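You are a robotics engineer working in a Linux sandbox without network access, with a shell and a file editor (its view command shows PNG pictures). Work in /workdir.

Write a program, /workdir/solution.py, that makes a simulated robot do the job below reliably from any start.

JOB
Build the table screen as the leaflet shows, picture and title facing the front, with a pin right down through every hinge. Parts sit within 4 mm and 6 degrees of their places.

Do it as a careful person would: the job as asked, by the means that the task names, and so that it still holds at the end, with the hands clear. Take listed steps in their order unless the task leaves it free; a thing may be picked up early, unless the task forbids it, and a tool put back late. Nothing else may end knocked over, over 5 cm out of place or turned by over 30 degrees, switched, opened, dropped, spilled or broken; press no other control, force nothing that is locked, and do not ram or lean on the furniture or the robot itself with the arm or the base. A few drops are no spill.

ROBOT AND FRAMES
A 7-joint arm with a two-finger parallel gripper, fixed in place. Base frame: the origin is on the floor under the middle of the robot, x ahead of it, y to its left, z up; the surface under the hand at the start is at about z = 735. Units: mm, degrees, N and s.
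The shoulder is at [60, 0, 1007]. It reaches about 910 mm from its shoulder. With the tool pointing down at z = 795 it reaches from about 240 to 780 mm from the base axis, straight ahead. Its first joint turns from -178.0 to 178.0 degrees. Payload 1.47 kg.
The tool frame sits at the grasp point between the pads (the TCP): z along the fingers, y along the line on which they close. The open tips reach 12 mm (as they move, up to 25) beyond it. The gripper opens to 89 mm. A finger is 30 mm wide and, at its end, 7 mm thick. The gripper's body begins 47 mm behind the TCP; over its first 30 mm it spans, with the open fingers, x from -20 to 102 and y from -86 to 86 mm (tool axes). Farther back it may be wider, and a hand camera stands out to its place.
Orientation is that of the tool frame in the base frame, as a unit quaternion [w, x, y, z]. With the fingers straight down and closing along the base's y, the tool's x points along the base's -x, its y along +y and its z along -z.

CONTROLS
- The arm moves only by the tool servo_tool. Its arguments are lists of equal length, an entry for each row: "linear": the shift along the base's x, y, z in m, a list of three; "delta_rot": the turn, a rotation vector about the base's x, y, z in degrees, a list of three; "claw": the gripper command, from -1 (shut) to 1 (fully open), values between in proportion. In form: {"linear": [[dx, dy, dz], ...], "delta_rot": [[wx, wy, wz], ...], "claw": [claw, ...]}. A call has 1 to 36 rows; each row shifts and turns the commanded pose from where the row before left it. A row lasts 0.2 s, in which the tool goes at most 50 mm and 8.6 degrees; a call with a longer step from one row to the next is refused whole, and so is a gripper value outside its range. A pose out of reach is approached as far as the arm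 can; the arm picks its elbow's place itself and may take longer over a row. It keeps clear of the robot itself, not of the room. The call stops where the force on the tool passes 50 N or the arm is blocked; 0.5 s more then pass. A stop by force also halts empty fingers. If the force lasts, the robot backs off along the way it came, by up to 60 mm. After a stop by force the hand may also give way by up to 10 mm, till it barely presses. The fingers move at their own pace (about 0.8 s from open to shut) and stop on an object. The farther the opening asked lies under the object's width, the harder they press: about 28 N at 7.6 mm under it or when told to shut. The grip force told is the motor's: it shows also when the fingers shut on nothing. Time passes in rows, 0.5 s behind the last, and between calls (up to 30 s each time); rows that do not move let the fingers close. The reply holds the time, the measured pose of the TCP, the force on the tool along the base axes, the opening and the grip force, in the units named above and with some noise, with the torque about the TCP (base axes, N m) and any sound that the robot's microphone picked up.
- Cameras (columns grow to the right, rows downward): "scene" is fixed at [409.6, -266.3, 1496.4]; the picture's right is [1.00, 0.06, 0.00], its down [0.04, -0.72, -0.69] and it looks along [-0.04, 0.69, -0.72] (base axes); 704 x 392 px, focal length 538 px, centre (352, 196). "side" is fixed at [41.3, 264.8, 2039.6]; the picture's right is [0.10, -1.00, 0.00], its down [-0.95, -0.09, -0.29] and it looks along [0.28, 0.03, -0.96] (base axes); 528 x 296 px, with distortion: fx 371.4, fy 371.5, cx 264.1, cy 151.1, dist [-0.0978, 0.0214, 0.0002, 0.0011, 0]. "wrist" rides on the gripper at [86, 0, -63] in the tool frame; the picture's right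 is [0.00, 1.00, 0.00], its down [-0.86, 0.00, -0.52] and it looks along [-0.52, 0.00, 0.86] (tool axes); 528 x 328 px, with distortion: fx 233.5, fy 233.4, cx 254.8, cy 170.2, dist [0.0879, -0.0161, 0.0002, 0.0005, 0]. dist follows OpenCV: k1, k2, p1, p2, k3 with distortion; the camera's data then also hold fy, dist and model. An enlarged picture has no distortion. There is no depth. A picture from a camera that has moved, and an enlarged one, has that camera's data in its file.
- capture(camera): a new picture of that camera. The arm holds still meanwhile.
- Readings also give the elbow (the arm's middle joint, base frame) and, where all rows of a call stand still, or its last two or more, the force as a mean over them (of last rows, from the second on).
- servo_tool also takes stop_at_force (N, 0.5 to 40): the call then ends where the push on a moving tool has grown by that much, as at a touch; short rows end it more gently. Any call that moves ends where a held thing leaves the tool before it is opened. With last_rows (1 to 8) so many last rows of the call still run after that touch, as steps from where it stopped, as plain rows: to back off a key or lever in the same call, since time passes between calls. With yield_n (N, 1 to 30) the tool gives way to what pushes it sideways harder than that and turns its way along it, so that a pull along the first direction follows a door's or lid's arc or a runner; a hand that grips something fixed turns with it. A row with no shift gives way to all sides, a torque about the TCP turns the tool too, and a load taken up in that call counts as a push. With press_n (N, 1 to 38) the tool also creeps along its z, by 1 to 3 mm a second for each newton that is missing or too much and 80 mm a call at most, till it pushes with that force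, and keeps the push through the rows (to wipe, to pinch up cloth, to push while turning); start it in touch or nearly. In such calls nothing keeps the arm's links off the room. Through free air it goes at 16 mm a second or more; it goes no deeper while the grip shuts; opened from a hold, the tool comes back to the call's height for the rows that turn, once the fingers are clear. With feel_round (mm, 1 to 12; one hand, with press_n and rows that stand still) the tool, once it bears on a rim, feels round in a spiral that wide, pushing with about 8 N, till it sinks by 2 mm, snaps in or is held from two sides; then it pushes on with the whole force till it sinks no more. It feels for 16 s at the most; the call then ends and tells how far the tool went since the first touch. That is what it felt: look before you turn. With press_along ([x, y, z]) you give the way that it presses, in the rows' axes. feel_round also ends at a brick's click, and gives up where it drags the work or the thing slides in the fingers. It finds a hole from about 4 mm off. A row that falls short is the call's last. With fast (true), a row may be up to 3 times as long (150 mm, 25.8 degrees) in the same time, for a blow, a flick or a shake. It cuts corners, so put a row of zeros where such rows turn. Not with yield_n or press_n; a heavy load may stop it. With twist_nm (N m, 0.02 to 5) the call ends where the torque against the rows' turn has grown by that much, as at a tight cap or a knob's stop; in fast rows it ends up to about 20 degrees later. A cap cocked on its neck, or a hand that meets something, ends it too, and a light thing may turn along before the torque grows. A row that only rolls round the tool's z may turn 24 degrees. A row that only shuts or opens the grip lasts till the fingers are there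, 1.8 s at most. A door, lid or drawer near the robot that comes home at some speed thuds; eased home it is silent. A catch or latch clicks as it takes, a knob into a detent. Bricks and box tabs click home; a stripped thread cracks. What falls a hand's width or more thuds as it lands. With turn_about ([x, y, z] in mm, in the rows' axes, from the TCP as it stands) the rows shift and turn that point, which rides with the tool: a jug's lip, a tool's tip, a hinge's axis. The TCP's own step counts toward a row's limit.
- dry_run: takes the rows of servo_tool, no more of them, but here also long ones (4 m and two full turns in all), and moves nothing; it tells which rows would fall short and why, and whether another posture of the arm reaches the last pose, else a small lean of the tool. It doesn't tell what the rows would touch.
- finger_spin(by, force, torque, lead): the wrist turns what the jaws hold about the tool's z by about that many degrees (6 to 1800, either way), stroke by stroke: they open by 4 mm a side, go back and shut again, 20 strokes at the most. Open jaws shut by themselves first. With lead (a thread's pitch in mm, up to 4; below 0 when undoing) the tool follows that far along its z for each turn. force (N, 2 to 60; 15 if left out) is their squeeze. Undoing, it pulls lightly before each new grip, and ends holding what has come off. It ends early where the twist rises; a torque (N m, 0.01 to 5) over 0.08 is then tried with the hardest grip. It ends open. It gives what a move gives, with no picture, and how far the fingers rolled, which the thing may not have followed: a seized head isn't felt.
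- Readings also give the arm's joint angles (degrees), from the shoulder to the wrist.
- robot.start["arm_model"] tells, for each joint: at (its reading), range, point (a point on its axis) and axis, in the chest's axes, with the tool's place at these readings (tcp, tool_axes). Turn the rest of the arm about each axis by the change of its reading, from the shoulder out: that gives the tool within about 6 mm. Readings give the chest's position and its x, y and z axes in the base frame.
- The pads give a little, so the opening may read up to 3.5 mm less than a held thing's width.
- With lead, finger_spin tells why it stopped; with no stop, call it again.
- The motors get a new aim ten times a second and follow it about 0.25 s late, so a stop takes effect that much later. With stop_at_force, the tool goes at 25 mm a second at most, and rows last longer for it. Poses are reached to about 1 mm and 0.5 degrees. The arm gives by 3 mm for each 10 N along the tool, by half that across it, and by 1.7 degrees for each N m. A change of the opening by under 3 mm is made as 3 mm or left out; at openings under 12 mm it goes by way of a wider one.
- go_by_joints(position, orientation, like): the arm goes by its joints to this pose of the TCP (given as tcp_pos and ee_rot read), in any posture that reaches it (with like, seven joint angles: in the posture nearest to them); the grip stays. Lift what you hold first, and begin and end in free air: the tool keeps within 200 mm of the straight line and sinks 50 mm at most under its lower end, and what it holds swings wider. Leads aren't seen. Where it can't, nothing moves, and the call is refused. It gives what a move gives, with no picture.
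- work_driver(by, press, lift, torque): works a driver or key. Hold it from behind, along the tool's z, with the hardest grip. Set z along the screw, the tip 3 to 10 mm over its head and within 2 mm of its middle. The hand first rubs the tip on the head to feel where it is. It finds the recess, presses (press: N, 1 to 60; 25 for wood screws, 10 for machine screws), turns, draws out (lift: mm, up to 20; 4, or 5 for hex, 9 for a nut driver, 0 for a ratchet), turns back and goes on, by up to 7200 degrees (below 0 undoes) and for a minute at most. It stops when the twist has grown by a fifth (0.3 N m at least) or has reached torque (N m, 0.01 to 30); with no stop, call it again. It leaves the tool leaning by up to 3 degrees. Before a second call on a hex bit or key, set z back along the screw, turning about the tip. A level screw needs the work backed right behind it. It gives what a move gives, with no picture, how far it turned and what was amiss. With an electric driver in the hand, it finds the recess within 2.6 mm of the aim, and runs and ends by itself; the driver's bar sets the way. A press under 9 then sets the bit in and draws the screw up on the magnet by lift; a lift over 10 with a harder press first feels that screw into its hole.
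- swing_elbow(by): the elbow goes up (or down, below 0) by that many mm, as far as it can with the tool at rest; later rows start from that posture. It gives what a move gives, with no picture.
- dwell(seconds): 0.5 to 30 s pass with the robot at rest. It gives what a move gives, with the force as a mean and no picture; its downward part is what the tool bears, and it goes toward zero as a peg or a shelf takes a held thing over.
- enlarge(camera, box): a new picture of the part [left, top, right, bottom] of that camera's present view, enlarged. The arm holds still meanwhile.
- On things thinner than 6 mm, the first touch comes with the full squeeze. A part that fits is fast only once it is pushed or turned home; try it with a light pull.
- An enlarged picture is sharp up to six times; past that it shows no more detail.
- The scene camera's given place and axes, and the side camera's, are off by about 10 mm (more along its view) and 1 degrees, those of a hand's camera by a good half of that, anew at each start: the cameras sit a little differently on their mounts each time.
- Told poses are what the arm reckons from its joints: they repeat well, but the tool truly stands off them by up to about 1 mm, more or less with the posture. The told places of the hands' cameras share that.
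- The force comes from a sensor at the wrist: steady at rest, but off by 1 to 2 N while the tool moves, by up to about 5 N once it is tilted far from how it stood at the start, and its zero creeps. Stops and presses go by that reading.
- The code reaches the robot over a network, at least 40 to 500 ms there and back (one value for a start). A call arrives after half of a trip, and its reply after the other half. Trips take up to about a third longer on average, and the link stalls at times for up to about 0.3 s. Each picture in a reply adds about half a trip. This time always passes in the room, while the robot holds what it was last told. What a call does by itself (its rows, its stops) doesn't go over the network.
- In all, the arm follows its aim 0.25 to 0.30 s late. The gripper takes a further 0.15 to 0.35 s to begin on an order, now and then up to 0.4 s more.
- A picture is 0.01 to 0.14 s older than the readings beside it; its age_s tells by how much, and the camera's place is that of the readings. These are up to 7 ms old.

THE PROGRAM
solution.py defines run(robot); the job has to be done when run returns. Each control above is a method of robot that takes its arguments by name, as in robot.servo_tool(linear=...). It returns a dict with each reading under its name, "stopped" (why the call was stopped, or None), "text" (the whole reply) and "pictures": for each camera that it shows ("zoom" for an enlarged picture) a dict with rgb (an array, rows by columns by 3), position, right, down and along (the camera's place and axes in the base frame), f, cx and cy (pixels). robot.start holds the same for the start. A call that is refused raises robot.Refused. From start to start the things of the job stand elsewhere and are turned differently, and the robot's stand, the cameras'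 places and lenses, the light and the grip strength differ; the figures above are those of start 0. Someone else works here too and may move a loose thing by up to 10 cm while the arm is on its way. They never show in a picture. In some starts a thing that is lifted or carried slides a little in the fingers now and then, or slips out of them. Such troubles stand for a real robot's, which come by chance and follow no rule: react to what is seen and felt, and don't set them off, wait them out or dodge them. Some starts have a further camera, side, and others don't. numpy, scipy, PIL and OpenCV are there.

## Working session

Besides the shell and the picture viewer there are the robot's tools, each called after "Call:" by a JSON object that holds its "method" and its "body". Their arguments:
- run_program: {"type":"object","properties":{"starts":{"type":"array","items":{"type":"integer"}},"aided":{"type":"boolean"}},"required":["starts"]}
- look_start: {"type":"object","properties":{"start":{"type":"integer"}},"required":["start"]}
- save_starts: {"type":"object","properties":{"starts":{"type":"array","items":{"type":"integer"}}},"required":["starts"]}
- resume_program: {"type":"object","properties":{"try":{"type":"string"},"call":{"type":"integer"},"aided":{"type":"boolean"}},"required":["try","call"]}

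Start 0 reads:
t: 0.0
tcp_pos: [373.7, 357.4, 1019.2]
ee_rot: [0.0, 0.0, 1.0, 0.0]
contact_force: [0.0, 0.0, 0.0]
moment: [0.0, 0.0, 0.0]
finger_gap: 88.7
gripper_force: 0.0
joint angles: [46.5, -0.5, 2.2, 108.8, 0.0, 71.6, -131.3]
elbow: [92.9, 37.9, 1300.0]
chest position: [0.1, -0.1, 1007.1]
chest axes: [[1.0, 0.0, 0.0], [0.0, 1.0, 0.0], [0.0, 0.0, 1.0]]
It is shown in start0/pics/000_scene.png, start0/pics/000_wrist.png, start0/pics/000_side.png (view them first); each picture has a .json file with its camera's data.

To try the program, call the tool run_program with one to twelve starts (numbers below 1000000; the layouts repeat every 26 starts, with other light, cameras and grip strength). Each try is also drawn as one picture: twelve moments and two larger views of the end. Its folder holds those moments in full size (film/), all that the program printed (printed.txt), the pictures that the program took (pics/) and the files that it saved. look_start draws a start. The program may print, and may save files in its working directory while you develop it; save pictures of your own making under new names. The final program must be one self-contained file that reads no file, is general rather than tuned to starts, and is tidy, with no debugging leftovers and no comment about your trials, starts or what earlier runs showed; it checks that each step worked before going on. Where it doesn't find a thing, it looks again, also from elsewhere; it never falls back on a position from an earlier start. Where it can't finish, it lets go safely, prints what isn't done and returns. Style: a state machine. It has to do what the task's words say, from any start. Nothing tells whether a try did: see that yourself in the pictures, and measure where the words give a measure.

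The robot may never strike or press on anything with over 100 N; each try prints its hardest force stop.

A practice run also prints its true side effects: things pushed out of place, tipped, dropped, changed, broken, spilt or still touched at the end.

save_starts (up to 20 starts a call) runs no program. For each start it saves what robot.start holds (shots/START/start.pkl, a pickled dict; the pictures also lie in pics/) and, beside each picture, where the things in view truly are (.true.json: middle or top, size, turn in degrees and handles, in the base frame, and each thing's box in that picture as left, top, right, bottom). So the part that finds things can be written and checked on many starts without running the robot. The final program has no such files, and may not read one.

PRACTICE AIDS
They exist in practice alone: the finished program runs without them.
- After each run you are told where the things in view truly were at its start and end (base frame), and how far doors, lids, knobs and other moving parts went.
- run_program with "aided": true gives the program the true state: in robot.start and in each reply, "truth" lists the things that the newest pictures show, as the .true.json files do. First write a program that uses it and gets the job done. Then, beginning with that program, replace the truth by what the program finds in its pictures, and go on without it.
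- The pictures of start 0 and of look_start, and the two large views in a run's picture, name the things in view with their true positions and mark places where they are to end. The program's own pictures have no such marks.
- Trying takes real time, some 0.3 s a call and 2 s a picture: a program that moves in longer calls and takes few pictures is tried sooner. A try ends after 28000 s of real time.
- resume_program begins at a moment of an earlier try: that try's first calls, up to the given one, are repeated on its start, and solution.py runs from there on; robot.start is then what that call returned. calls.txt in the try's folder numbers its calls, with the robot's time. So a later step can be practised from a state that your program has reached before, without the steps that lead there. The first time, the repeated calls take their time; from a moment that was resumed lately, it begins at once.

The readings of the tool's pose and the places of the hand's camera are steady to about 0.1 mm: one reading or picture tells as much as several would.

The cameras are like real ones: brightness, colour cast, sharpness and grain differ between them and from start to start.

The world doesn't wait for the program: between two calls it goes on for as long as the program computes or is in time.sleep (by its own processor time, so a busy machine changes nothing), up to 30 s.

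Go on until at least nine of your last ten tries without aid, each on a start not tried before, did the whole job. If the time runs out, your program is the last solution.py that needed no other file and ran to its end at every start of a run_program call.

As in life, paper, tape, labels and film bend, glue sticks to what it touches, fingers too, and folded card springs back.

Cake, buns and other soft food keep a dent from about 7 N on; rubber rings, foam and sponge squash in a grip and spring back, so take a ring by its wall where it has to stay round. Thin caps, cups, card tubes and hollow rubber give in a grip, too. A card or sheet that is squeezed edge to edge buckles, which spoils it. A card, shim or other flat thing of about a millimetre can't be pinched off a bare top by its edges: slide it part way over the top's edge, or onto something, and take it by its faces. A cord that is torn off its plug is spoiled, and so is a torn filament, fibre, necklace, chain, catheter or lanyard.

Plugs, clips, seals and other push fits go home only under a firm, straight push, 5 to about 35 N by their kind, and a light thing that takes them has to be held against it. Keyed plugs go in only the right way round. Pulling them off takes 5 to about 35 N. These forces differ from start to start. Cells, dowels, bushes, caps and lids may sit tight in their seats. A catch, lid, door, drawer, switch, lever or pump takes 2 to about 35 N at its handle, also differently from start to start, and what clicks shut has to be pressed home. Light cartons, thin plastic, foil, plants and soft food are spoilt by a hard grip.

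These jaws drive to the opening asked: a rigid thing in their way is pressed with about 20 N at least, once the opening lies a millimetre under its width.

```bash
cd /workdir && ls -laR . | head -50 && cat start0/pics/*.json; nproc; free -g; python3 -c "import cv2, numpy, scipy; print(cv2.__version__, numpy.__version__, scipy.__version__)"; pip list 2>/dev/null
```

```text
.:
total 16
drwxr-xr-x  4 agent agent 4096 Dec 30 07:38 .
drwxr-xr-x 22 root  root  4096 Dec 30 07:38 ..
drwxr-xr-x  2 agent agent 4096 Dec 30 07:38 pics
drwxr-xr-x  3 agent agent 4096 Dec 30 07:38 start0

./pics:
total 8
drwxr-xr-x 2 agent agent 4096 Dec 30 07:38 .
drwxr-xr-x 4 agent agent 4096 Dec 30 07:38 ..

./start0:
total 12
drwxr-xr-x 3 agent agent 4096 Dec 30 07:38 .
drwxr-xr-x 4 agent agent 4096 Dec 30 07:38 ..
drwxr-xr-x 2 agent agent 4096 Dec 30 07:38 pics

./start0/pics:
total 948
drwxr-xr-x 2 agent agent   4096 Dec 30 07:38 .
drwxr-xr-x 3 agent agent   4096 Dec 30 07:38 ..
-rw-r--r-- 1 agent agent    194 Jan  1  1970 000_scene.json
-rw-r--r-- 1 agent agent 399902 Jan  1  1970 000_scene.png
-rw-r--r-- 1 agent agent    272 Jan  1  1970 000_side.json
-rw-r--r-- 1 agent agent 269312 Jan  1  1970 000_side.png
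-rw-r--r-- 1 agent agent    273 Jan  1  1970 000_wrist.json
-rw-r--r-- 1 agent agent 276680 Jan  1  1970 000_wrist.png
{"position": [409.6, -266.3, 1496.4], "right": [0.9983, 0.0589, 0.0], "down": [0.0426, -0.7209, -0.6918], "along": [-0.0408, 0.6905, -0.7221], "f": 538.5, "cx": 352.0, "cy": 196.0, "age_s": 0.1}{"position": [41.3, 264.8, 2039.6], "right": [0.0962, -0.9954, 0.0], "down": [-0.954, -0.0922, -0.2852], "along": [0.2839, 0.0274, -0.9585], "f": 371.4, "cx": 264.1, "cy": 151.1, "fy": 371.5, "dist": [-0.0978, 0.0214, 0.0002, 0.0011, 0], "model": "radial", "age_s": 0.101}{"position": [287.4, 358.1, 1082.1], "right": [-0.0005, 1.0, -0.0013], "down": [0.8565, 0.0011, 0.5162], "along": [0.5162, -0.0009, -0.8565], "f": 233.5, "cx": 254.8, "cy": 170.2, "fy": 233.4, "dist": [0.0879, -0.0161, 0.0002, 0.0005, 0], "model": "radial", "age_s": 0.094}2
               total        used        free      shared  buff/cache   available
Mem:               3           0           3           0           0           3
Swap:              0           0           0
4.12.0 2.3.5 1.16.1
```

View /workdir/start0/pics/000_scene.png

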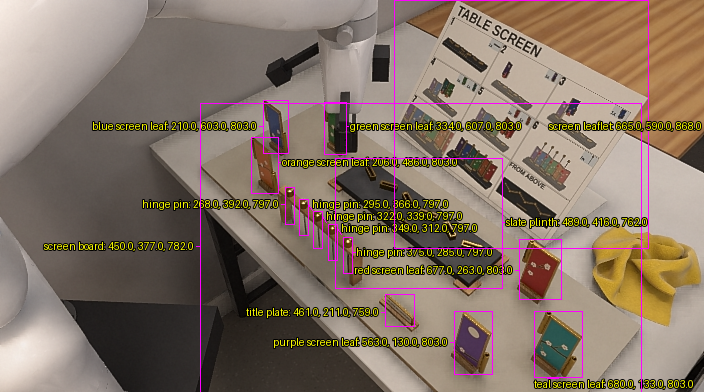

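View /workdir/start0/pics/000_wrist.png

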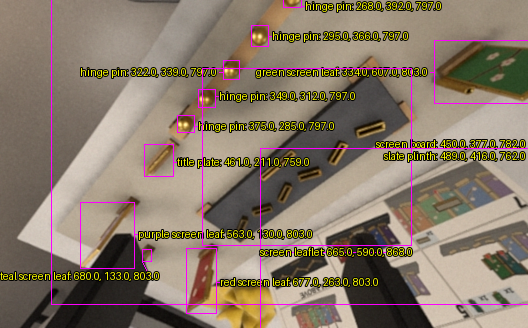

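View /workdir/start0/pics/000_side.png

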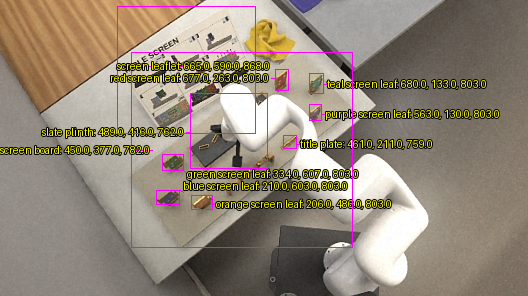

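```bash
cd /workdir && cat > solution.py <<'EOF'
import numpy as np, cv2, pickle
def run(robot):
    s = robot.start
    print({k:(v if k not in('pictures',) else list(v.keys())) for k,v in s.items()})
    def z(cam, box, name):
        r = robot.enlarge(camera=cam, box=box)
        p = r['pictures']['zoom']
        print(name, p['rgb'].shape, {k:v for k,v in p.items() if k!='rgb'})
        print(r['text'])
    z('scene',[390,0,650,250],'leaflet')
    z('scene',[430,0,550,100],'l1')
    z('scene',[500,50,620,150],'l2')
    z('scene',[400,70,520,170],'l3')
    z('scene',[480,130,600,230],'l4')
    z('scene',[320,150,520,300],'plinth')
    z('scene',[240,90,370,200],'leaves')
    z('scene',[440,230,600,390],'leaves2')
    z('scene',[270,180,430,340],'pins')
    z('wrist',[200,50,420,250],'wplinth')
EOF
```

```text
(no output)
```

Call:
{"method": "run_program", "body": {"starts": [0], "aided": true}}

```text
start 0: the program ran to its end; ended at 1 s after 10 calls; force stops 0; side effects: none; picture: runs/001_start0/film.png
truly, at the start (base frame, mm): purple screen leaf middle [563.0, 130.0, 803.0], turned -45.0 degrees; blue screen leaf middle [210.0, 603.0, 803.0], turned -45.0 degrees; teal screen leaf middle [680.0, 133.0, 803.0], turned -45.0 degrees; green screen leaf middle [334.0, 607.0, 803.0], turned -45.0 degrees; orange screen leaf middle [206.0, 486.0, 803.0], turned -45.0 degrees; red screen leaf middle [677.0, 263.0, 803.0], turned -45.0 degrees; hinge pin middle [268.0, 392.0, 797.0], turned -45.0 degrees; hinge pin middle [295.0, 366.0, 797.0], turned -45.0 degrees; hinge pin middle [322.0, 339.0, 797.0], turned -45.0 degrees; hinge pin middle [349.0, 312.0, 797.0], turned -45.0 degrees; hinge pin middle [375.0, 285.0, 797.0],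 turned -45.0 degrees; title plate middle [461.0, 211.0, 759.0], turned -45.0 degrees; screen board middle [450.0, 377.0, 782.0], turned -45.0 degrees; slate plinth middle [489.0, 416.0, 762.0], turned -45.0 degrees; screen leaflet middle [665.0, 590.0, 868.0], turned -50.0 degrees
truly, at the end (base frame, mm): purple screen leaf middle [563.0, 130.0, 803.0], turned -45.0 degrees; blue screen leaf middle [210.0, 603.0, 803.0], turned -45.0 degrees; teal screen leaf middle [680.0, 133.0, 803.0], turned -45.0 degrees; green screen leaf middle [334.0, 607.0, 803.0], turned -45.0 degrees; orange screen leaf middle [206.0, 486.0, 803.0], turned -45.0 degrees; red screen leaf middle [677.0, 263.0, 803.0], turned -45.0 degrees; hinge pin middle [268.0, 392.0, 797.0], turned -45.0 degrees; hinge pin middle [295.0, 366.0, 797.0], turned -45.0 degrees; hinge pin middle [322.0, 339.0, 797.0], turned -45.0 degrees; hinge pin middle [349.0, 312.0, 797.0], turned -45.0 degrees; hinge pin middle [375.0, 285.0, 797.0], turned -45.0 degrees; title plate middle [461.0, 211.0, 759.0], turned -45.0 degrees; screen board middle [450.0, 377.0, 782.0], turned -45.0 degrees; slate plinth middle [489.0, 416.0, 762.0], turned -45.0 degrees; screen leaflet middle [665.0, 590.0, 868.0], turned -50.0 degrees
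905, -0.7221]), 'f': 2110.9, 'cx': -189.0, 'cy': 768.3, 'age_s': 0.09}
3.92 times; it has an f, cx and cy of its own
l2 (392, 704, 3) {'position': array([ 409.6, -266.3, 1496.4]), 'right': array([0.9983, 0.0589, 0.    ]), 'down': array([ 0.0426, -0.7209, -0.6918]), 'along': array([-0.0408,  0.6905, -0.7221]), 'f': 2110.9, 'cx': -463.4, 'cy': 572.3, 'age_s': 0.109}
3.92 times; it has an f, cx and cy of its own
l3 (392, 704, 3) {'position': array([ 409.6, -266.3, 1496.4]), 'right': array([0.9983, 0.0589, 0.    ]), 'down': array([ 0.0426, -0.7209, -0.6918]), 'along': array([-0.0408,  0.6905, -0.7221]), 'f': 2110.9, 'cx': -71.4, 'cy': 493.9, 'age_s': 0.086}
3.92 times; it has an f, cx and cy of its own
l4 (392, 704, 3) {'position': array([ 409.6, -266.3, 1496.4]), 'right': array([0.9983, 0.0589, 0.    ]), 'down': array([ 0.0426, -0.7209, -0.6918]), 'along': array([-0.0408,  0.6905, -0.7221]), 'f': 2110.9, 'cx': -385.0, 'cy': 258.7, 'age_s': 0.096}
3.92 times; it has an f, cx and cy of its own
plinth (392, 704, 3) {'position': array([ 409.6, -266.3, 1496.4]), 'right': array([0.9983, 0.0589, 0.    ]), 'down': array([ 0.0426, -0.7209, -0.6918]), 'along': array([-0.0408,  0.6905, -0.7221]), 'f': 1407.3, 'cx': 174.3, 'cy': 120.2, 'age_s': 0.095}
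2.61 times; it has an f, cx and cy of its own
leaves (392, 704, 3) {'position': array([ 409.6, -266.3, 1496.4]), 'right': array([0.9983, 0.0589, 0.    ]), 'down': array([ 0.0426, -0.7209, -0.6918]), 'along': array([-0.0408,  0.6905, -0.7221]), 'f': 1919.0, 'cx': 519.5, 'cy': 377.7, 'age_s': 0.115}
3.56 times; it has an f, cx and cy of its own
leaves2 (392, 704, 3) {'position': array([ 409.6, -266.3, 1496.4]), 'right': array([0.9983, 0.0589, 0.    ]), 'down': array([ 0.0426, -0.7209, -0.6918]), 'along': array([-0.0408,  0.6905, -0.7221]), 'f': 1319.3, 'cx': -59.6, 'cy': -83.3, 'age_s': 0.092}
2.45 times; it has an f, cx and cy of its own
pins (392, 704, 3) {'position': array([ 409.6, -266.3, 1496.4]), 'right': array([0.9983, 0.0589, 0.    ]), 'down': array([ 0.0426, -0.7209, -0.6918]), 'along': array([-0.0408,  0.6905, -0.7221]), 'f': 1319.3, 'cx': 356.9, 'cy': 39.2, 'age_s': 0.102}
2.45 times; it has an f, cx and cy of its own
wplinth (328, 528, 3) {'position': array([ 287.5,  358.1, 1082.1]), 'right': array([-5.0e-04,  1.0e+00, -1.4e-03]), 'down': array([0.8565, 0.0011, 0.5162]), 'along': array([ 0.5162, -0.0009, -0.8565]), 'f': 391.3, 'cx': 176.3, 'cy': 196.5, 'age_s': 0.105}
1.68 times; it has an f, cx and cy of its own
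```

Call:
{"method": "save_starts", "body": {"starts": [0,1,2,3,4,5,6,7,8,9,10,11,12]}}

```text
shots/0: start.pkl, pics/000_scene.true.json, pics/000_wrist.true.json, pics/000_side.true.json
shots/1: start.pkl, pics/000_scene.true.json, pics/000_wrist.true.json, pics/000_side.true.json
shots/2: start.pkl, pics/000_scene.true.json, pics/000_wrist.true.json, pics/000_side.true.json
shots/3: start.pkl, pics/000_scene.true.json, pics/000_wrist.true.json, pics/000_side.true.json
shots/4: start.pkl, pics/000_scene.true.json, pics/000_wrist.true.json, pics/000_side.true.json
shots/5: start.pkl, pics/000_scene.true.json, pics/000_wrist.true.json, pics/000_side.true.json
shots/6: start.pkl, pics/000_scene.true.json, pics/000_wrist.true.json, pics/000_side.true.json
shots/7: start.pkl, pics/000_scene.true.json, pics/000_wrist.true.json, pics/000_side.true.json
shots/8: start.pkl, pics/000_scene.true.json, pics/000_wrist.true.json, pics/000_side.true.json
shots/9: start.pkl, pics/000_scene.true.json, pics/000_wrist.true.json, pics/000_side.true.json
shots/10: start.pkl, pics/000_scene.true.json, pics/000_wrist.true.json, pics/000_side.true.json
shots/11: start.pkl, pics/000_scene.true.json, pics/000_wrist.true.json, pics/000_side.true.json
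shots/12: start.pkl, pics/000_scene.true.json, pics/000_wrist.true.json, pics/000_side.true.json
```

```bash
cd /workdir && ls -R runs/001_start0 shots/0 shots/1; head -c 5000 runs/001_start0/printed.txt; echo; cat shots/0/pics/000_scene.true.json
```

```text
runs/001_start0:
calls.txt
film
film.png
pics
printed.txt
solution.py

runs/001_start0/film:
00_0s.png
01_0s.png
02_0s.png
03_0s.png
04_0s.png
05_0s.png
06_1s.png
07_1s.png
08_1s.png
09_1s.png
10_1s.png
11_1s.png

runs/001_start0/pics:
000_scene.json
000_scene.png
000_side.json
000_side.png
000_wrist.json
000_wrist.png
001_zoom.json
001_zoom.png
002_zoom.json
002_zoom.png
003_zoom.json
003_zoom.png
004_zoom.json
004_zoom.png
005_zoom.json
005_zoom.png
006_zoom.json
006_zoom.png
007_zoom.json
007_zoom.png
008_zoom.json
008_zoom.png
009_zoom.json
009_zoom.png
010_zoom.json
010_zoom.png

shots/0:
pics
start.pkl

shots/0/pics:
000_scene.json
000_scene.png
000_scene.true.json
000_side.json
000_side.png
000_side.true.json
000_wrist.json
000_wrist.png
000_wrist.true.json

shots/1:
pics
start.pkl

shots/1/pics:
000_scene.json
000_scene.png
000_scene.true.json
000_side.json
000_side.png
000_side.true.json
000_wrist.json
000_wrist.png
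000_wrist.true.json
{'stopped': None, 'text': 't: 0.0\ntcp_pos: [373.7, 357.4, 1019.2]\nee_rot: [0.0, 0.0, 1.0, 0.0]\ncontact_force: [0.0, 0.0, 0.0]\nmoment: [0.0, 0.0, 0.0]\nfinger_gap: 88.7\ngripper_force: 0.0\njoint angles: [46.5, -0.5, 2.2, 108.8, 0.0, 71.6, -131.3]\nelbow: [92.9, 37.9, 1300.0]\nchest position: [0.1, -0.1, 1007.1]\nchest axes: [[1.0, 0.0, 0.0], [0.0, 1.0, 0.0], [0.0, 0.0, 1.0]]', 't': 0.0, 'tcp_pos': [373.7, 357.4, 1019.2], 'ee_rot': [0.0, 0.0, 1.0, 0.0], 'contact_force': [0.0, 0.0, 0.0], 'moment': [0.0, 0.0, 0.0], 'finger_gap': 88.7, 'gripper_force': 0.0, 'joint angles': [46.5, -0.5, 2.2, 108.8, 0.0, 71.6, -131.3], 'elbow': [92.9, 37.9, 1300.0], 'chest position': [0.1, -0.1, 1007.1], 'chest axes': [[1.0, 0.0, 0.0], [0.0, 1.0, 0.0], [0.0, 0.0, 1.0]], 'truth': [{'name': 'purple screen leaf', 'centre': [563.0, 130.0, 803.0], 'size': [55.0, 8.0, 112.0], 'yaw': -45.0, 'tilt': 0, 'foot_top_z': [747.0, 859.0]}, {'name': 'blue screen leaf', 'centre': [210.0, 603.0, 803.0], 'size': [64.0, 8.0, 112.0], 'yaw': -45.0, 'tilt': 0, 'foot_top_z': [747.0, 859.0]}, {'name': 'teal screen leaf', 'centre': [680.0, 133.0, 803.0], 'size': [64.0, 8.0, 112.0], 'yaw': -45.0, 'tilt': 0, 'foot_top_z': [747.0, 859.0]}, {'name': 'green screen leaf', 'centre': [334.0, 607.0, 803.0], 'size': [64.0, 8.0, 112.0], 'yaw': -45.0, 'tilt': 0, 'foot_top_z': [747.0, 859.0]}, {'name': 'orange screen leaf', 'centre': [206.0, 486.0, 803.0], 'size': [64.0, 8.0, 112.0], 'yaw': -45.0, 'tilt': 0, 'foot_top_z': [747.0, 859.0]}, {'name': 'red screen leaf', 'centre': [677.0, 263.0, 803.0], 'size': [55.0, 8.0, 112.0], 'yaw': -45.0, 'tilt': 0, 'foot_top_z': [747.0, 859.0]}, {'name': 'hinge pin', 'centre': [268.0, 392.0, 797.0], 'size': [15.0, 15.0, 92.0], 'yaw': -45.0, 'tilt': 0, 'foot_top_z': [751.0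, 842.0]}, {'name': 'hinge pin', 'centre': [295.0, 366.0, 797.0], 'size': [15.0, 15.0, 92.0], 'yaw': -45.0, 'tilt': 0, 'foot_top_z': [751.0, 842.0]}, {'name': 'hinge pin', 'centre': [322.0, 339.0, 797.0], 'size': [15.0, 15.0, 92.0], 'yaw': -45.0, 'tilt': 0, 'foot_top_z': [751.0, 842.0]}, {'name': 'hinge pin', 'centre': [349.0, 312.0, 797.0], 'size': [15.0, 15.0, 92.0], 'yaw': -45.0, 'tilt': 0, 'foot_top_z': [751.0, 842.0]}, {'name': 'hinge pin', 'centre': [375.0, 285.0, 797.0], 'size': [15.0, 15.0, 92.0], 'yaw': -45.0, 'tilt': 0, 'foot_top_z': [751.0, 842.0]}, {'name': 'title plate', 'centre': [461.0, 211.0, 759.0], 'size': [60.0, 4.0, 25.0], 'yaw': -45.0, 'tilt': 0, 'foot_top_z': [747.0, 772.0]}, {'name': 'screen board', 'centre': [450.0, 377.0, 782.0], 'size': [800.0, 320.0, 94.0], 'yaw': -45.0, 'tilt': 0, 'foot_top_z': [735.0, 829.0]}, {'name': 'slate plinth', 'centre': [489.0, 416.0, 762.0], 'size': [340.0, 92.0, 30.0], 'yaw': -45.0, 'tilt': 0, 'foot_top_z': [747.0, 777.0]}, {'name': 'screen leaflet', 'centre': [665.0, 590.0, 868.0], 'size': [420.0, 193.0, 265.0], 'yaw': -50.0, 'tilt': 0, 'foot_top_z': [735.0, 1000.0]}], 'pictures': ['scene', 'wrist', 'side'], 'arm_model': {'at': [46.55, -0.48, 2.2, 108.85, -0.01, 71.64, -131.26], 'range': [[-175.0, 175.0], [-116.0, 118.0], [-175.0, 175.0], [-3.0, 181.0], [-175.0, 175.0], [-95.0, 178.0], [-175.0, 175.0]], 'point': [[60.0, 0.0, 0.0], [60.0, 0.0, 0.0], [58.3, -1.8, 293.0], [92.9, 37.7, 293.4], [323.4, 300.4, 259.1], [323.4, 300.4, 259.1], [373.5, 357.5, 162.0]], 'axis': [[0.0, 0.0, 1.0], [-0.7259, 0.6878, 0.0], [-0.0058, -0.0061, 1.0], [-0.7518, 0.6594, -0.0003], [0.6259, 0.7134, -0.3151], [-0.7518, 0.6593, -0.0005], [0.0003, -0.0004, -1.0]], 'slides': [False, False, False, False, False, False, False], 'tcp': [373.6, 357.4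, 12.3], 'tool_axes': [[-1.0, -0.0002, -0.0003], [-0.0002, 1.0, -0.0004], [0.0003, -0.0004, -1.0]]}}
leaflet (392, 704, 3) {'position': array([ 409.6, -266.3, 1496.4]), 'right': array([0.9983, 0.0589, 0.    ]), 'down': array([ 0.0426, -0.7209, -0.6918]), 'along': array([-0.0408,  0.6905, -0.7221]), 'f': 844.4, 'cx': 152.1, 'cy': 307.3, 'age_s': 0.103}
1.57 times; it has an f, cx and cy of its own
l1 (392, 704, 3) {'position': array([ 409.6, -266.3, 1496.4]), 'right': array([0.9983, 0.0589, 0.    ]), 'down': array([ 0.0426, -0.7209, -0.6918]), 'along': array([-0.0408,  0.6905, -0.7221]), 'f': 2110.9, 'cx': -189.0, 'cy': 768.3, 'age_s': 0.09}
3.92 times; it has an f, cx and cy of its own
l2 (392, 704, 3) {'position': array([ 409.6, -266.3, 1496.4]), 'right': array([0.9983, 0.0589, 0.    ]), 'down': array([ 0.0426, -0.7209, -0.6918]), 'along': array([-0.0408,  0.6905, -0.7221]), 'f': 2110.9, 'cx': -463.4, 'cy': 572.3, 'age_s': 0.109}
3.92 times; it has an f, cx and cy of its own
l3 (392, 704, 3) {'position': array([ 409.6, -266.3, 1496.4]), 'right': array([0.9983, 0.0589, 0.    ]), 'down': array([ 0.0426, -0.7209, -0.6918]), 'along': array([-0.0408,  0.6905, -0.7221]), 'f': 2110.9, 'cx': -71.4, 'cy': 493.9, 'age_s': 0.086}
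3.92 times; it has an f, cx and cy of its own
l4 (392, 704, 3) {'position': array([ 409.6, -266.3, 1496.4]), 'right': array([0.9983, 0.0589, 0.    ]), 'down': array([ 0.0426, 
{"time_s": 0.0, "things": [{"name": "purple screen leaf", "centre": [563.0, 130.0, 803.0], "size": [55.0, 8.0, 112.0], "yaw": -45.0, "tilt": 0, "foot_top_z": [747.0, 859.0], "box": [454, 311, 492, 374]}, {"name": "blue screen leaf", "centre": [210.0, 603.0, 803.0], "size": [64.0, 8.0, 112.0], "yaw": -45.0, "tilt": 0, "foot_top_z": [747.0, 859.0], "box": [263, 100, 288, 153]}, {"name": "teal screen leaf", "centre": [680.0, 133.0, 803.0], "size": [64.0, 8.0, 112.0], "yaw": -45.0, "tilt": 0, "foot_top_z": [747.0, 859.0], "box": [534, 311, 582, 377]}, {"name": "green screen leaf", "centre": [334.0, 607.0, 803.0], "size": [64.0, 8.0, 112.0], "yaw": -45.0, "tilt": 0, "foot_top_z": [747.0, 859.0], "box": [324, 102, 346, 154]}, {"name": "orange screen leaf", "centre": [206.0, 486.0, 803.0], "size": [64.0, 8.0, 112.0], "yaw": -45.0, "tilt": 0, "foot_top_z": [747.0, 859.0], "box": [251, 137, 278, 193]}, {"name": "red screen leaf", "centre": [677.0, 263.0, 803.0], "size": [55.0, 8.0, 112.0], "yaw": -45.0, "tilt": 0, "foot_top_z": [747.0, 859.0], "box": [519, 239, 561, 299]}, {"name": "hinge pin", "centre": [268.0, 392.0, 797.0], "size": [15.0, 15.0, 92.0], "yaw": -45.0, "tilt": 0, "foot_top_z": [751.0, 842.0], "box": [285, 187, 294, 224]}, {"name": "hinge pin", "centre": [295.0, 366.0, 797.0], "size": [15.0, 15.0, 92.0], "yaw": -45.0, "tilt": 0, "foot_top_z": [751.0, 842.0], "box": [299, 199, 308, 235]}, {"name": "hinge pin", "centre": [322.0, 339.0, 797.0], "size": [15.0, 15.0, 92.0], "yaw": -45.0, "tilt": 0, "foot_top_z": [751.0, 842.0], "box": [313, 211, 322, 248]}, {"name": "hinge pin", "centre": [349.0,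 312.0, 797.0], "size": [15.0, 15.0, 92.0], "yaw": -45.0, "tilt": 0, "foot_top_z": [751.0, 842.0], "box": [328, 224, 337, 260]}, {"name": "hinge pin", "centre": [375.0, 285.0, 797.0], "size": [15.0, 15.0, 92.0], "yaw": -45.0, "tilt": 0, "foot_top_z": [751.0, 842.0], "box": [343, 237, 352, 273]}, {"name": "title plate", "centre": [461.0, 211.0, 759.0], "size": [60.0, 4.0, 25.0], "yaw": -45.0, "tilt": 0, "foot_top_z": [747.0, 772.0], "box": [385, 294, 414, 326]}, {"name": "screen board", "centre": [450.0, 377.0, 782.0], "size": [800.0, 320.0, 94.0], "yaw": -45.0, "tilt": 0, "foot_top_z": [735.0, 829.0], "box": [200, 103, 641, 392]}, {"name": "slate plinth", "centre": [489.0, 416.0, 762.0], "size": [340.0, 92.0, 30.0], "yaw": -45.0, "tilt": 0, "foot_top_z": [747.0, 777.0], "box": [335, 158, 502, 288]}, {"name": "screen leaflet", "centre": [665.0, 590.0, 868.0], "size": [420.0, 193.0, 265.0], "yaw": -50.0, "tilt": 0, "foot_top_z": [735.0, 1000.0], "box": [394, 0, 648, 248]}]}
```

View /workdir/runs/001_start0/film.png

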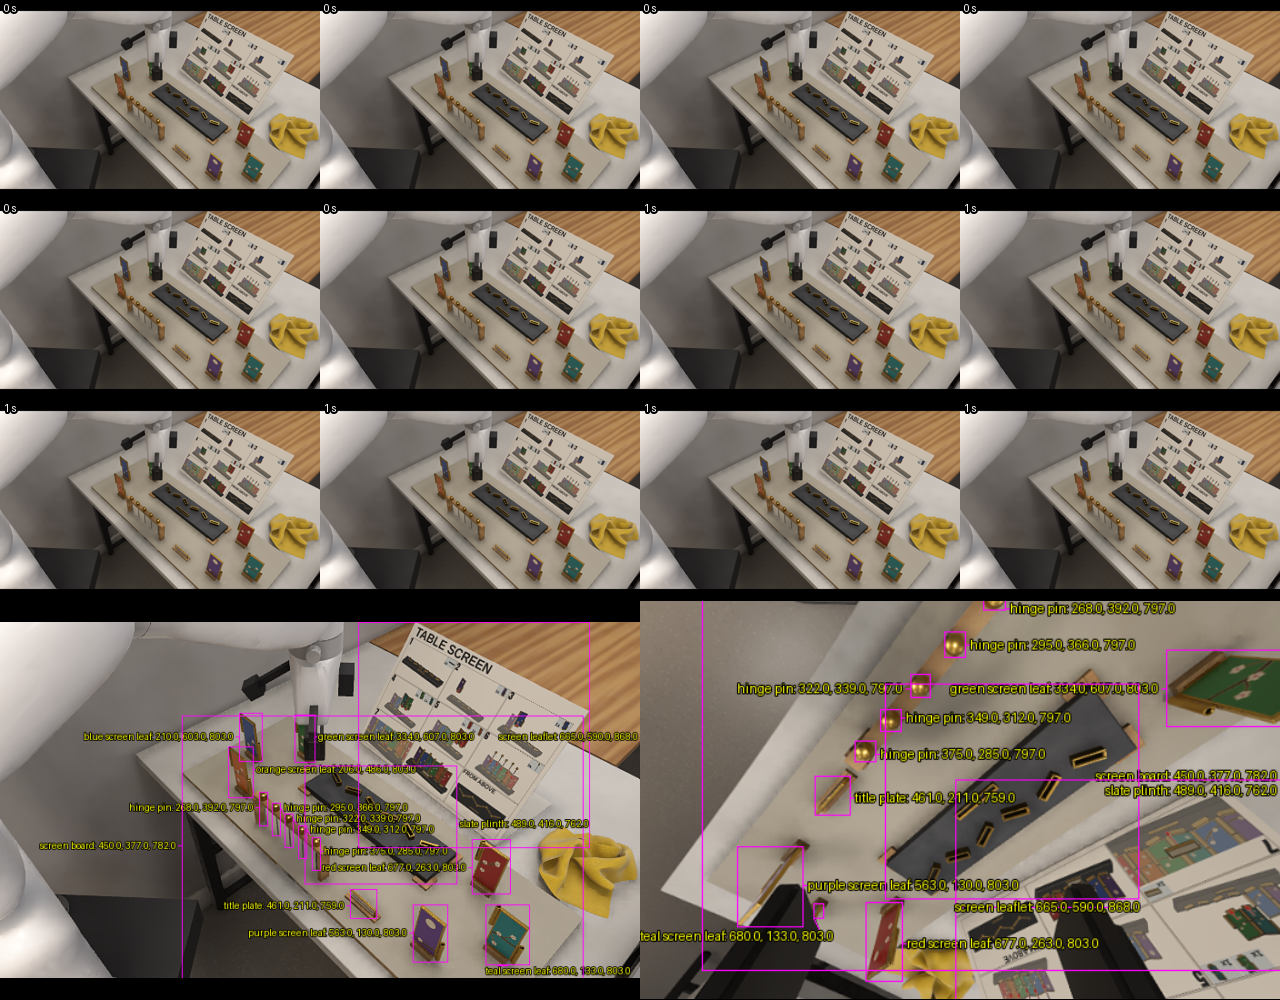

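```bash
cd /workdir && mkdir -p tmp && cat > mont.py <<'EOF'
import sys, cv2, numpy as np
def mont(files, out, cols=2, scale=1.0):
    ims=[cv2.imread(f) if isinstance(f,str) else f for f in files]
    ims=[cv2.resize(i,None,fx=scale,fy=scale,interpolation=cv2.INTER_CUBIC if scale>1 else cv2.INTER_AREA) for i in ims]
    h=max(i.shape[0] for i in ims); w=max(i.shape[1] for i in ims)
    rows=(len(ims)+cols-1)//cols
    M=np.zeros((rows*h,cols*w,3),np.uint8)
    for k,i in enumerate(ims):
        M[(k//cols)*h:(k//cols)*h+i.shape[0],(k%cols)*w:(k%cols)*w+i.shape[1]]=i
    cv2.imwrite(out,M)
if __name__=='__main__':
    mont(sys.argv[4:],sys.argv[1],int(sys.argv[2]),float(sys.argv[3]))
EOF
P=runs/001_start0/pics; python3 mont.py tmp/a.png 2 1 $P/00[2-5]_zoom.png; python3 mont.py tmp/b.png 2 1 $P/00[6-9]_zoom.png
```

```text
(no output)
```

View /workdir/tmp/a.png

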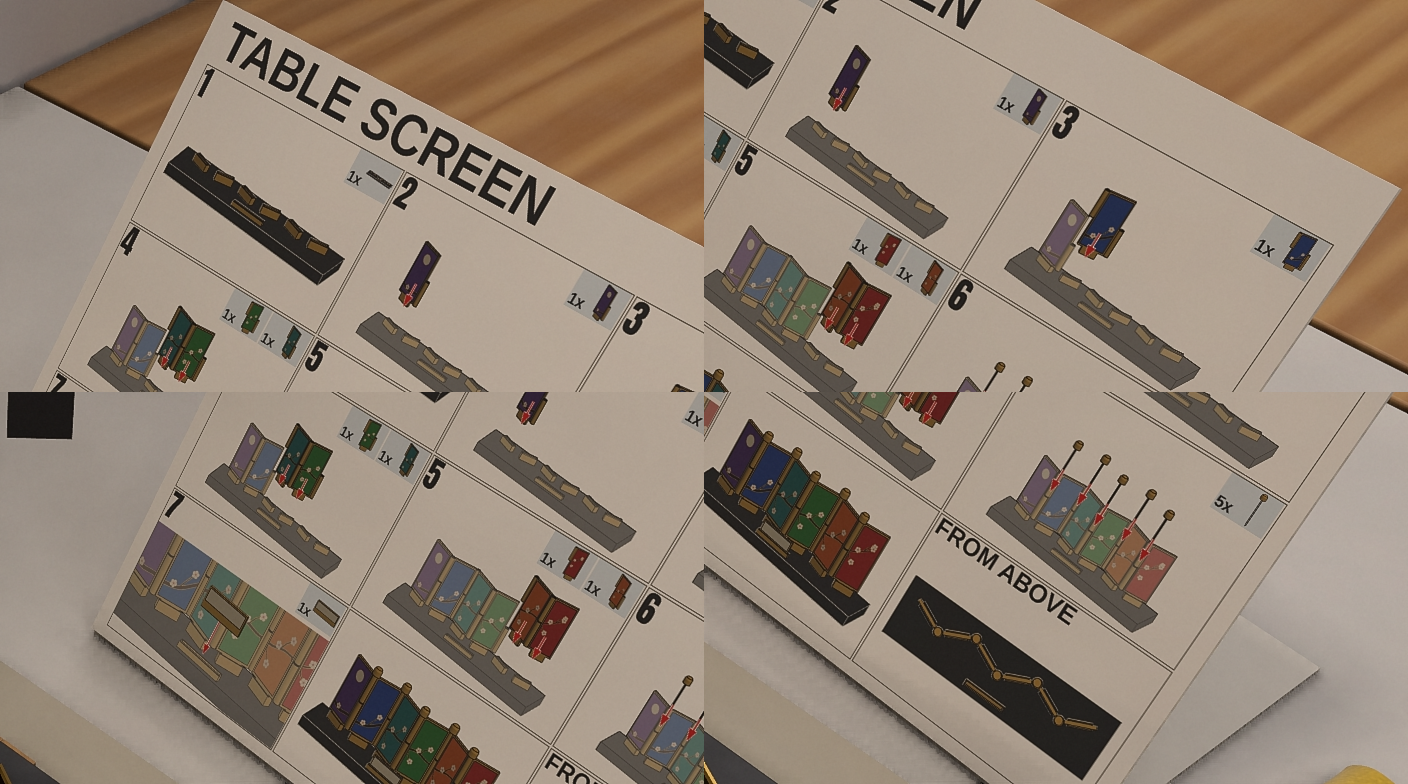

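View /workdir/tmp/b.png

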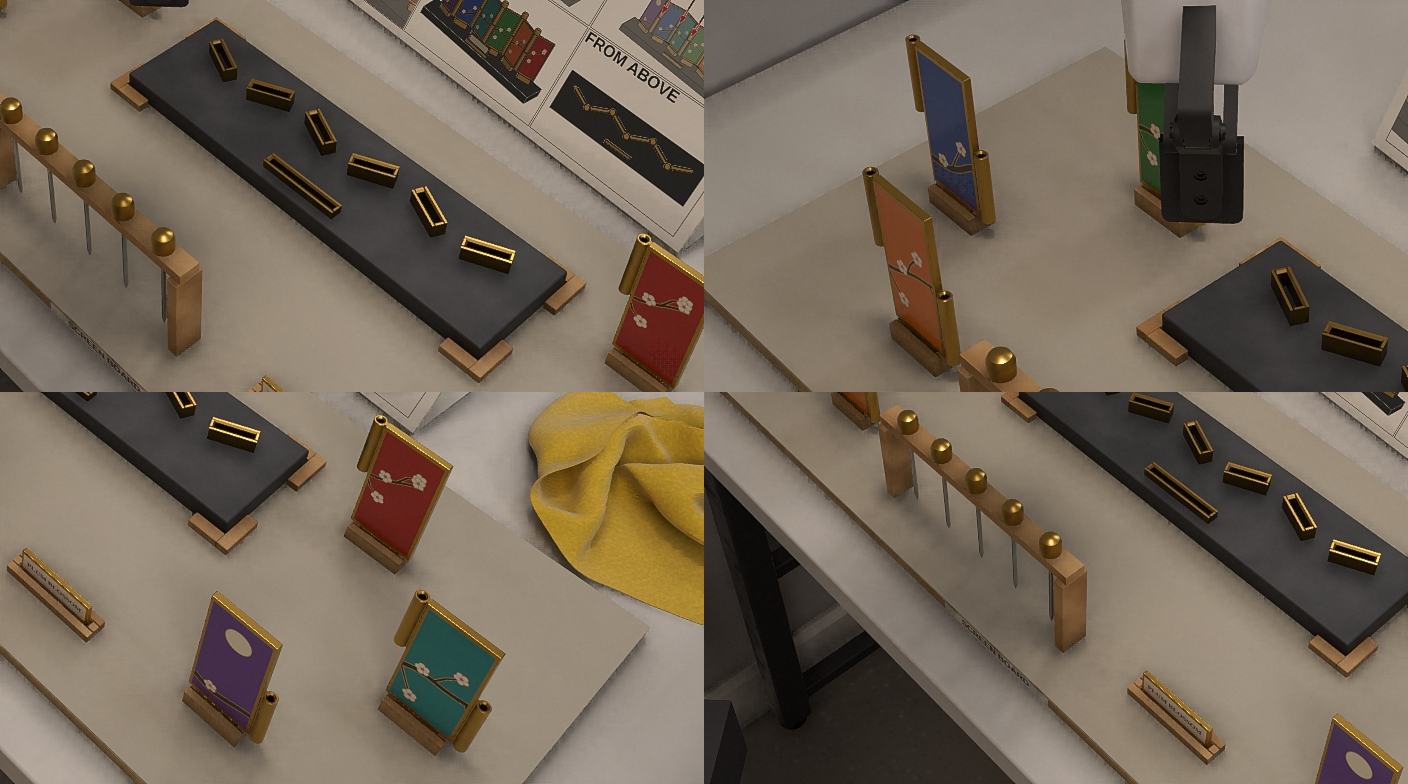

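Call:
{"method": "save_starts", "body": {"starts": [13,14,15]}}

```text
shots/13: start.pkl, pics/000_scene.true.json, pics/000_wrist.true.json, pics/000_side.true.json
shots/14: start.pkl, pics/000_scene.true.json, pics/000_wrist.true.json, pics/000_side.true.json
shots/15: start.pkl, pics/000_scene.true.json, pics/000_wrist.true.json, pics/000_side.true.json
```

```bash
cd /workdir && python3 mont.py tmp/a.png 2 1 shots/{1,2,3,4,5,6}/pics/000_scene.png; python3 mont.py tmp/b.png 2 1 shots/{7,8,9,10,11,12}/pics/000_scene.png
cat > an.py <<'EOF'
import json,glob,pickle,numpy as np
for s in range(16):
    st=pickle.load(open(f'shots/{s}/start.pkl','rb'))
    T={}
    L=[]
    for f in glob.glob(f'shots/{s}/pics/*.true.json'):
        for t in json.load(open(f))['things']:
            k=(t['name'],tuple(t['centre']))
            if k not in T: T[k]=t
    b=[t for t in T.values() if t['name']=='screen board'][0]
    a=np.radians(b['yaw']); R=np.array([[np.cos(a),-np.sin(a)],[np.sin(a),np.cos(a)]])
    print('start',s,list(st['pictures']),'tcp',st['tcp_pos'],st['ee_rot'],'board',b['centre'],b['yaw'],b['size'],b['foot_top_z'],'chest',st['chest position'], 'J',st['joint angles'])
    for t in sorted(T.values(),key=lambda t:t['name']):
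        if t is b: continue
        p=R.T@(np.array(t['centre'][:2])-b['centre'][:2])
        print('    %-20s %7.1f %7.1f z %6.1f yaw %6.1f'%(t['name'],p[0],p[1],t['centre'][2]-b['foot_top_z'][0],t['yaw']-b['yaw']),t['size'])
EOF
python3 an.py
```

```text
start 0 ['scene', 'wrist', 'side'] tcp [373.7, 357.4, 1019.2] [0.0, 0.0, 1.0, 0.0] board [450.0, 377.0, 782.0] -45.0 [800.0, 320.0, 94.0] [735.0, 829.0] chest [0.1, -0.1, 1007.1] J [46.5, -0.5, 2.2, 108.8, 0.0, 71.6, -131.3]
    blue screen leaf      -329.5    -9.9 z   68.0 yaw    0.0 [64.0, 8.0, 112.0]
    green screen leaf     -244.7    80.6 z   68.0 yaw    0.0 [64.0, 8.0, 112.0]
    hinge pin             -139.3  -118.1 z   62.0 yaw    0.0 [15.0, 15.0, 92.0]
    hinge pin             -101.8  -117.4 z   62.0 yaw    0.0 [15.0, 15.0, 92.0]
    hinge pin              -63.6  -117.4 z   62.0 yaw    0.0 [15.0, 15.0, 92.0]
    hinge pin              -25.5  -117.4 z   62.0 yaw    0.0 [15.0, 15.0, 92.0]
    hinge pin               12.0  -118.1 z   62.0 yaw    0.0 [15.0, 15.0, 92.0]
    orange screen leaf    -249.6   -95.5 z   68.0 yaw    0.0 [64.0, 8.0, 112.0]
    purple screen leaf     254.6   -94.8 z   68.0 yaw    0.0 [55.0, 8.0, 112.0]
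    red screen leaf        241.1    79.9 z   68.0 yaw    0.0 [55.0, 8.0, 112.0]
    screen leaflet           1.4   302.6 z  133.0 yaw   -5.0 [420.0, 193.0, 265.0]
    slate plinth             0.0    55.2 z   27.0 yaw    0.0 [340.0, 92.0, 30.0]
    teal screen leaf       335.2    -9.9 z   68.0 yaw    0.0 [64.0, 8.0, 112.0]
    title plate            125.2  -109.6 z   24.0 yaw    0.0 [60.0, 4.0, 25.0]Traceback (most recent call last):
  File "/workdir/an.py", line 10, in <module>
    b=[t for t in T.values() if t['name']=='screen board'][0]
      ~~~~~~~~~~~~~~~~~~~~~~~~~~~~~~~~~~~~~~~~~~~~~~~~~~~~^^^
IndexError: list index out of range
```

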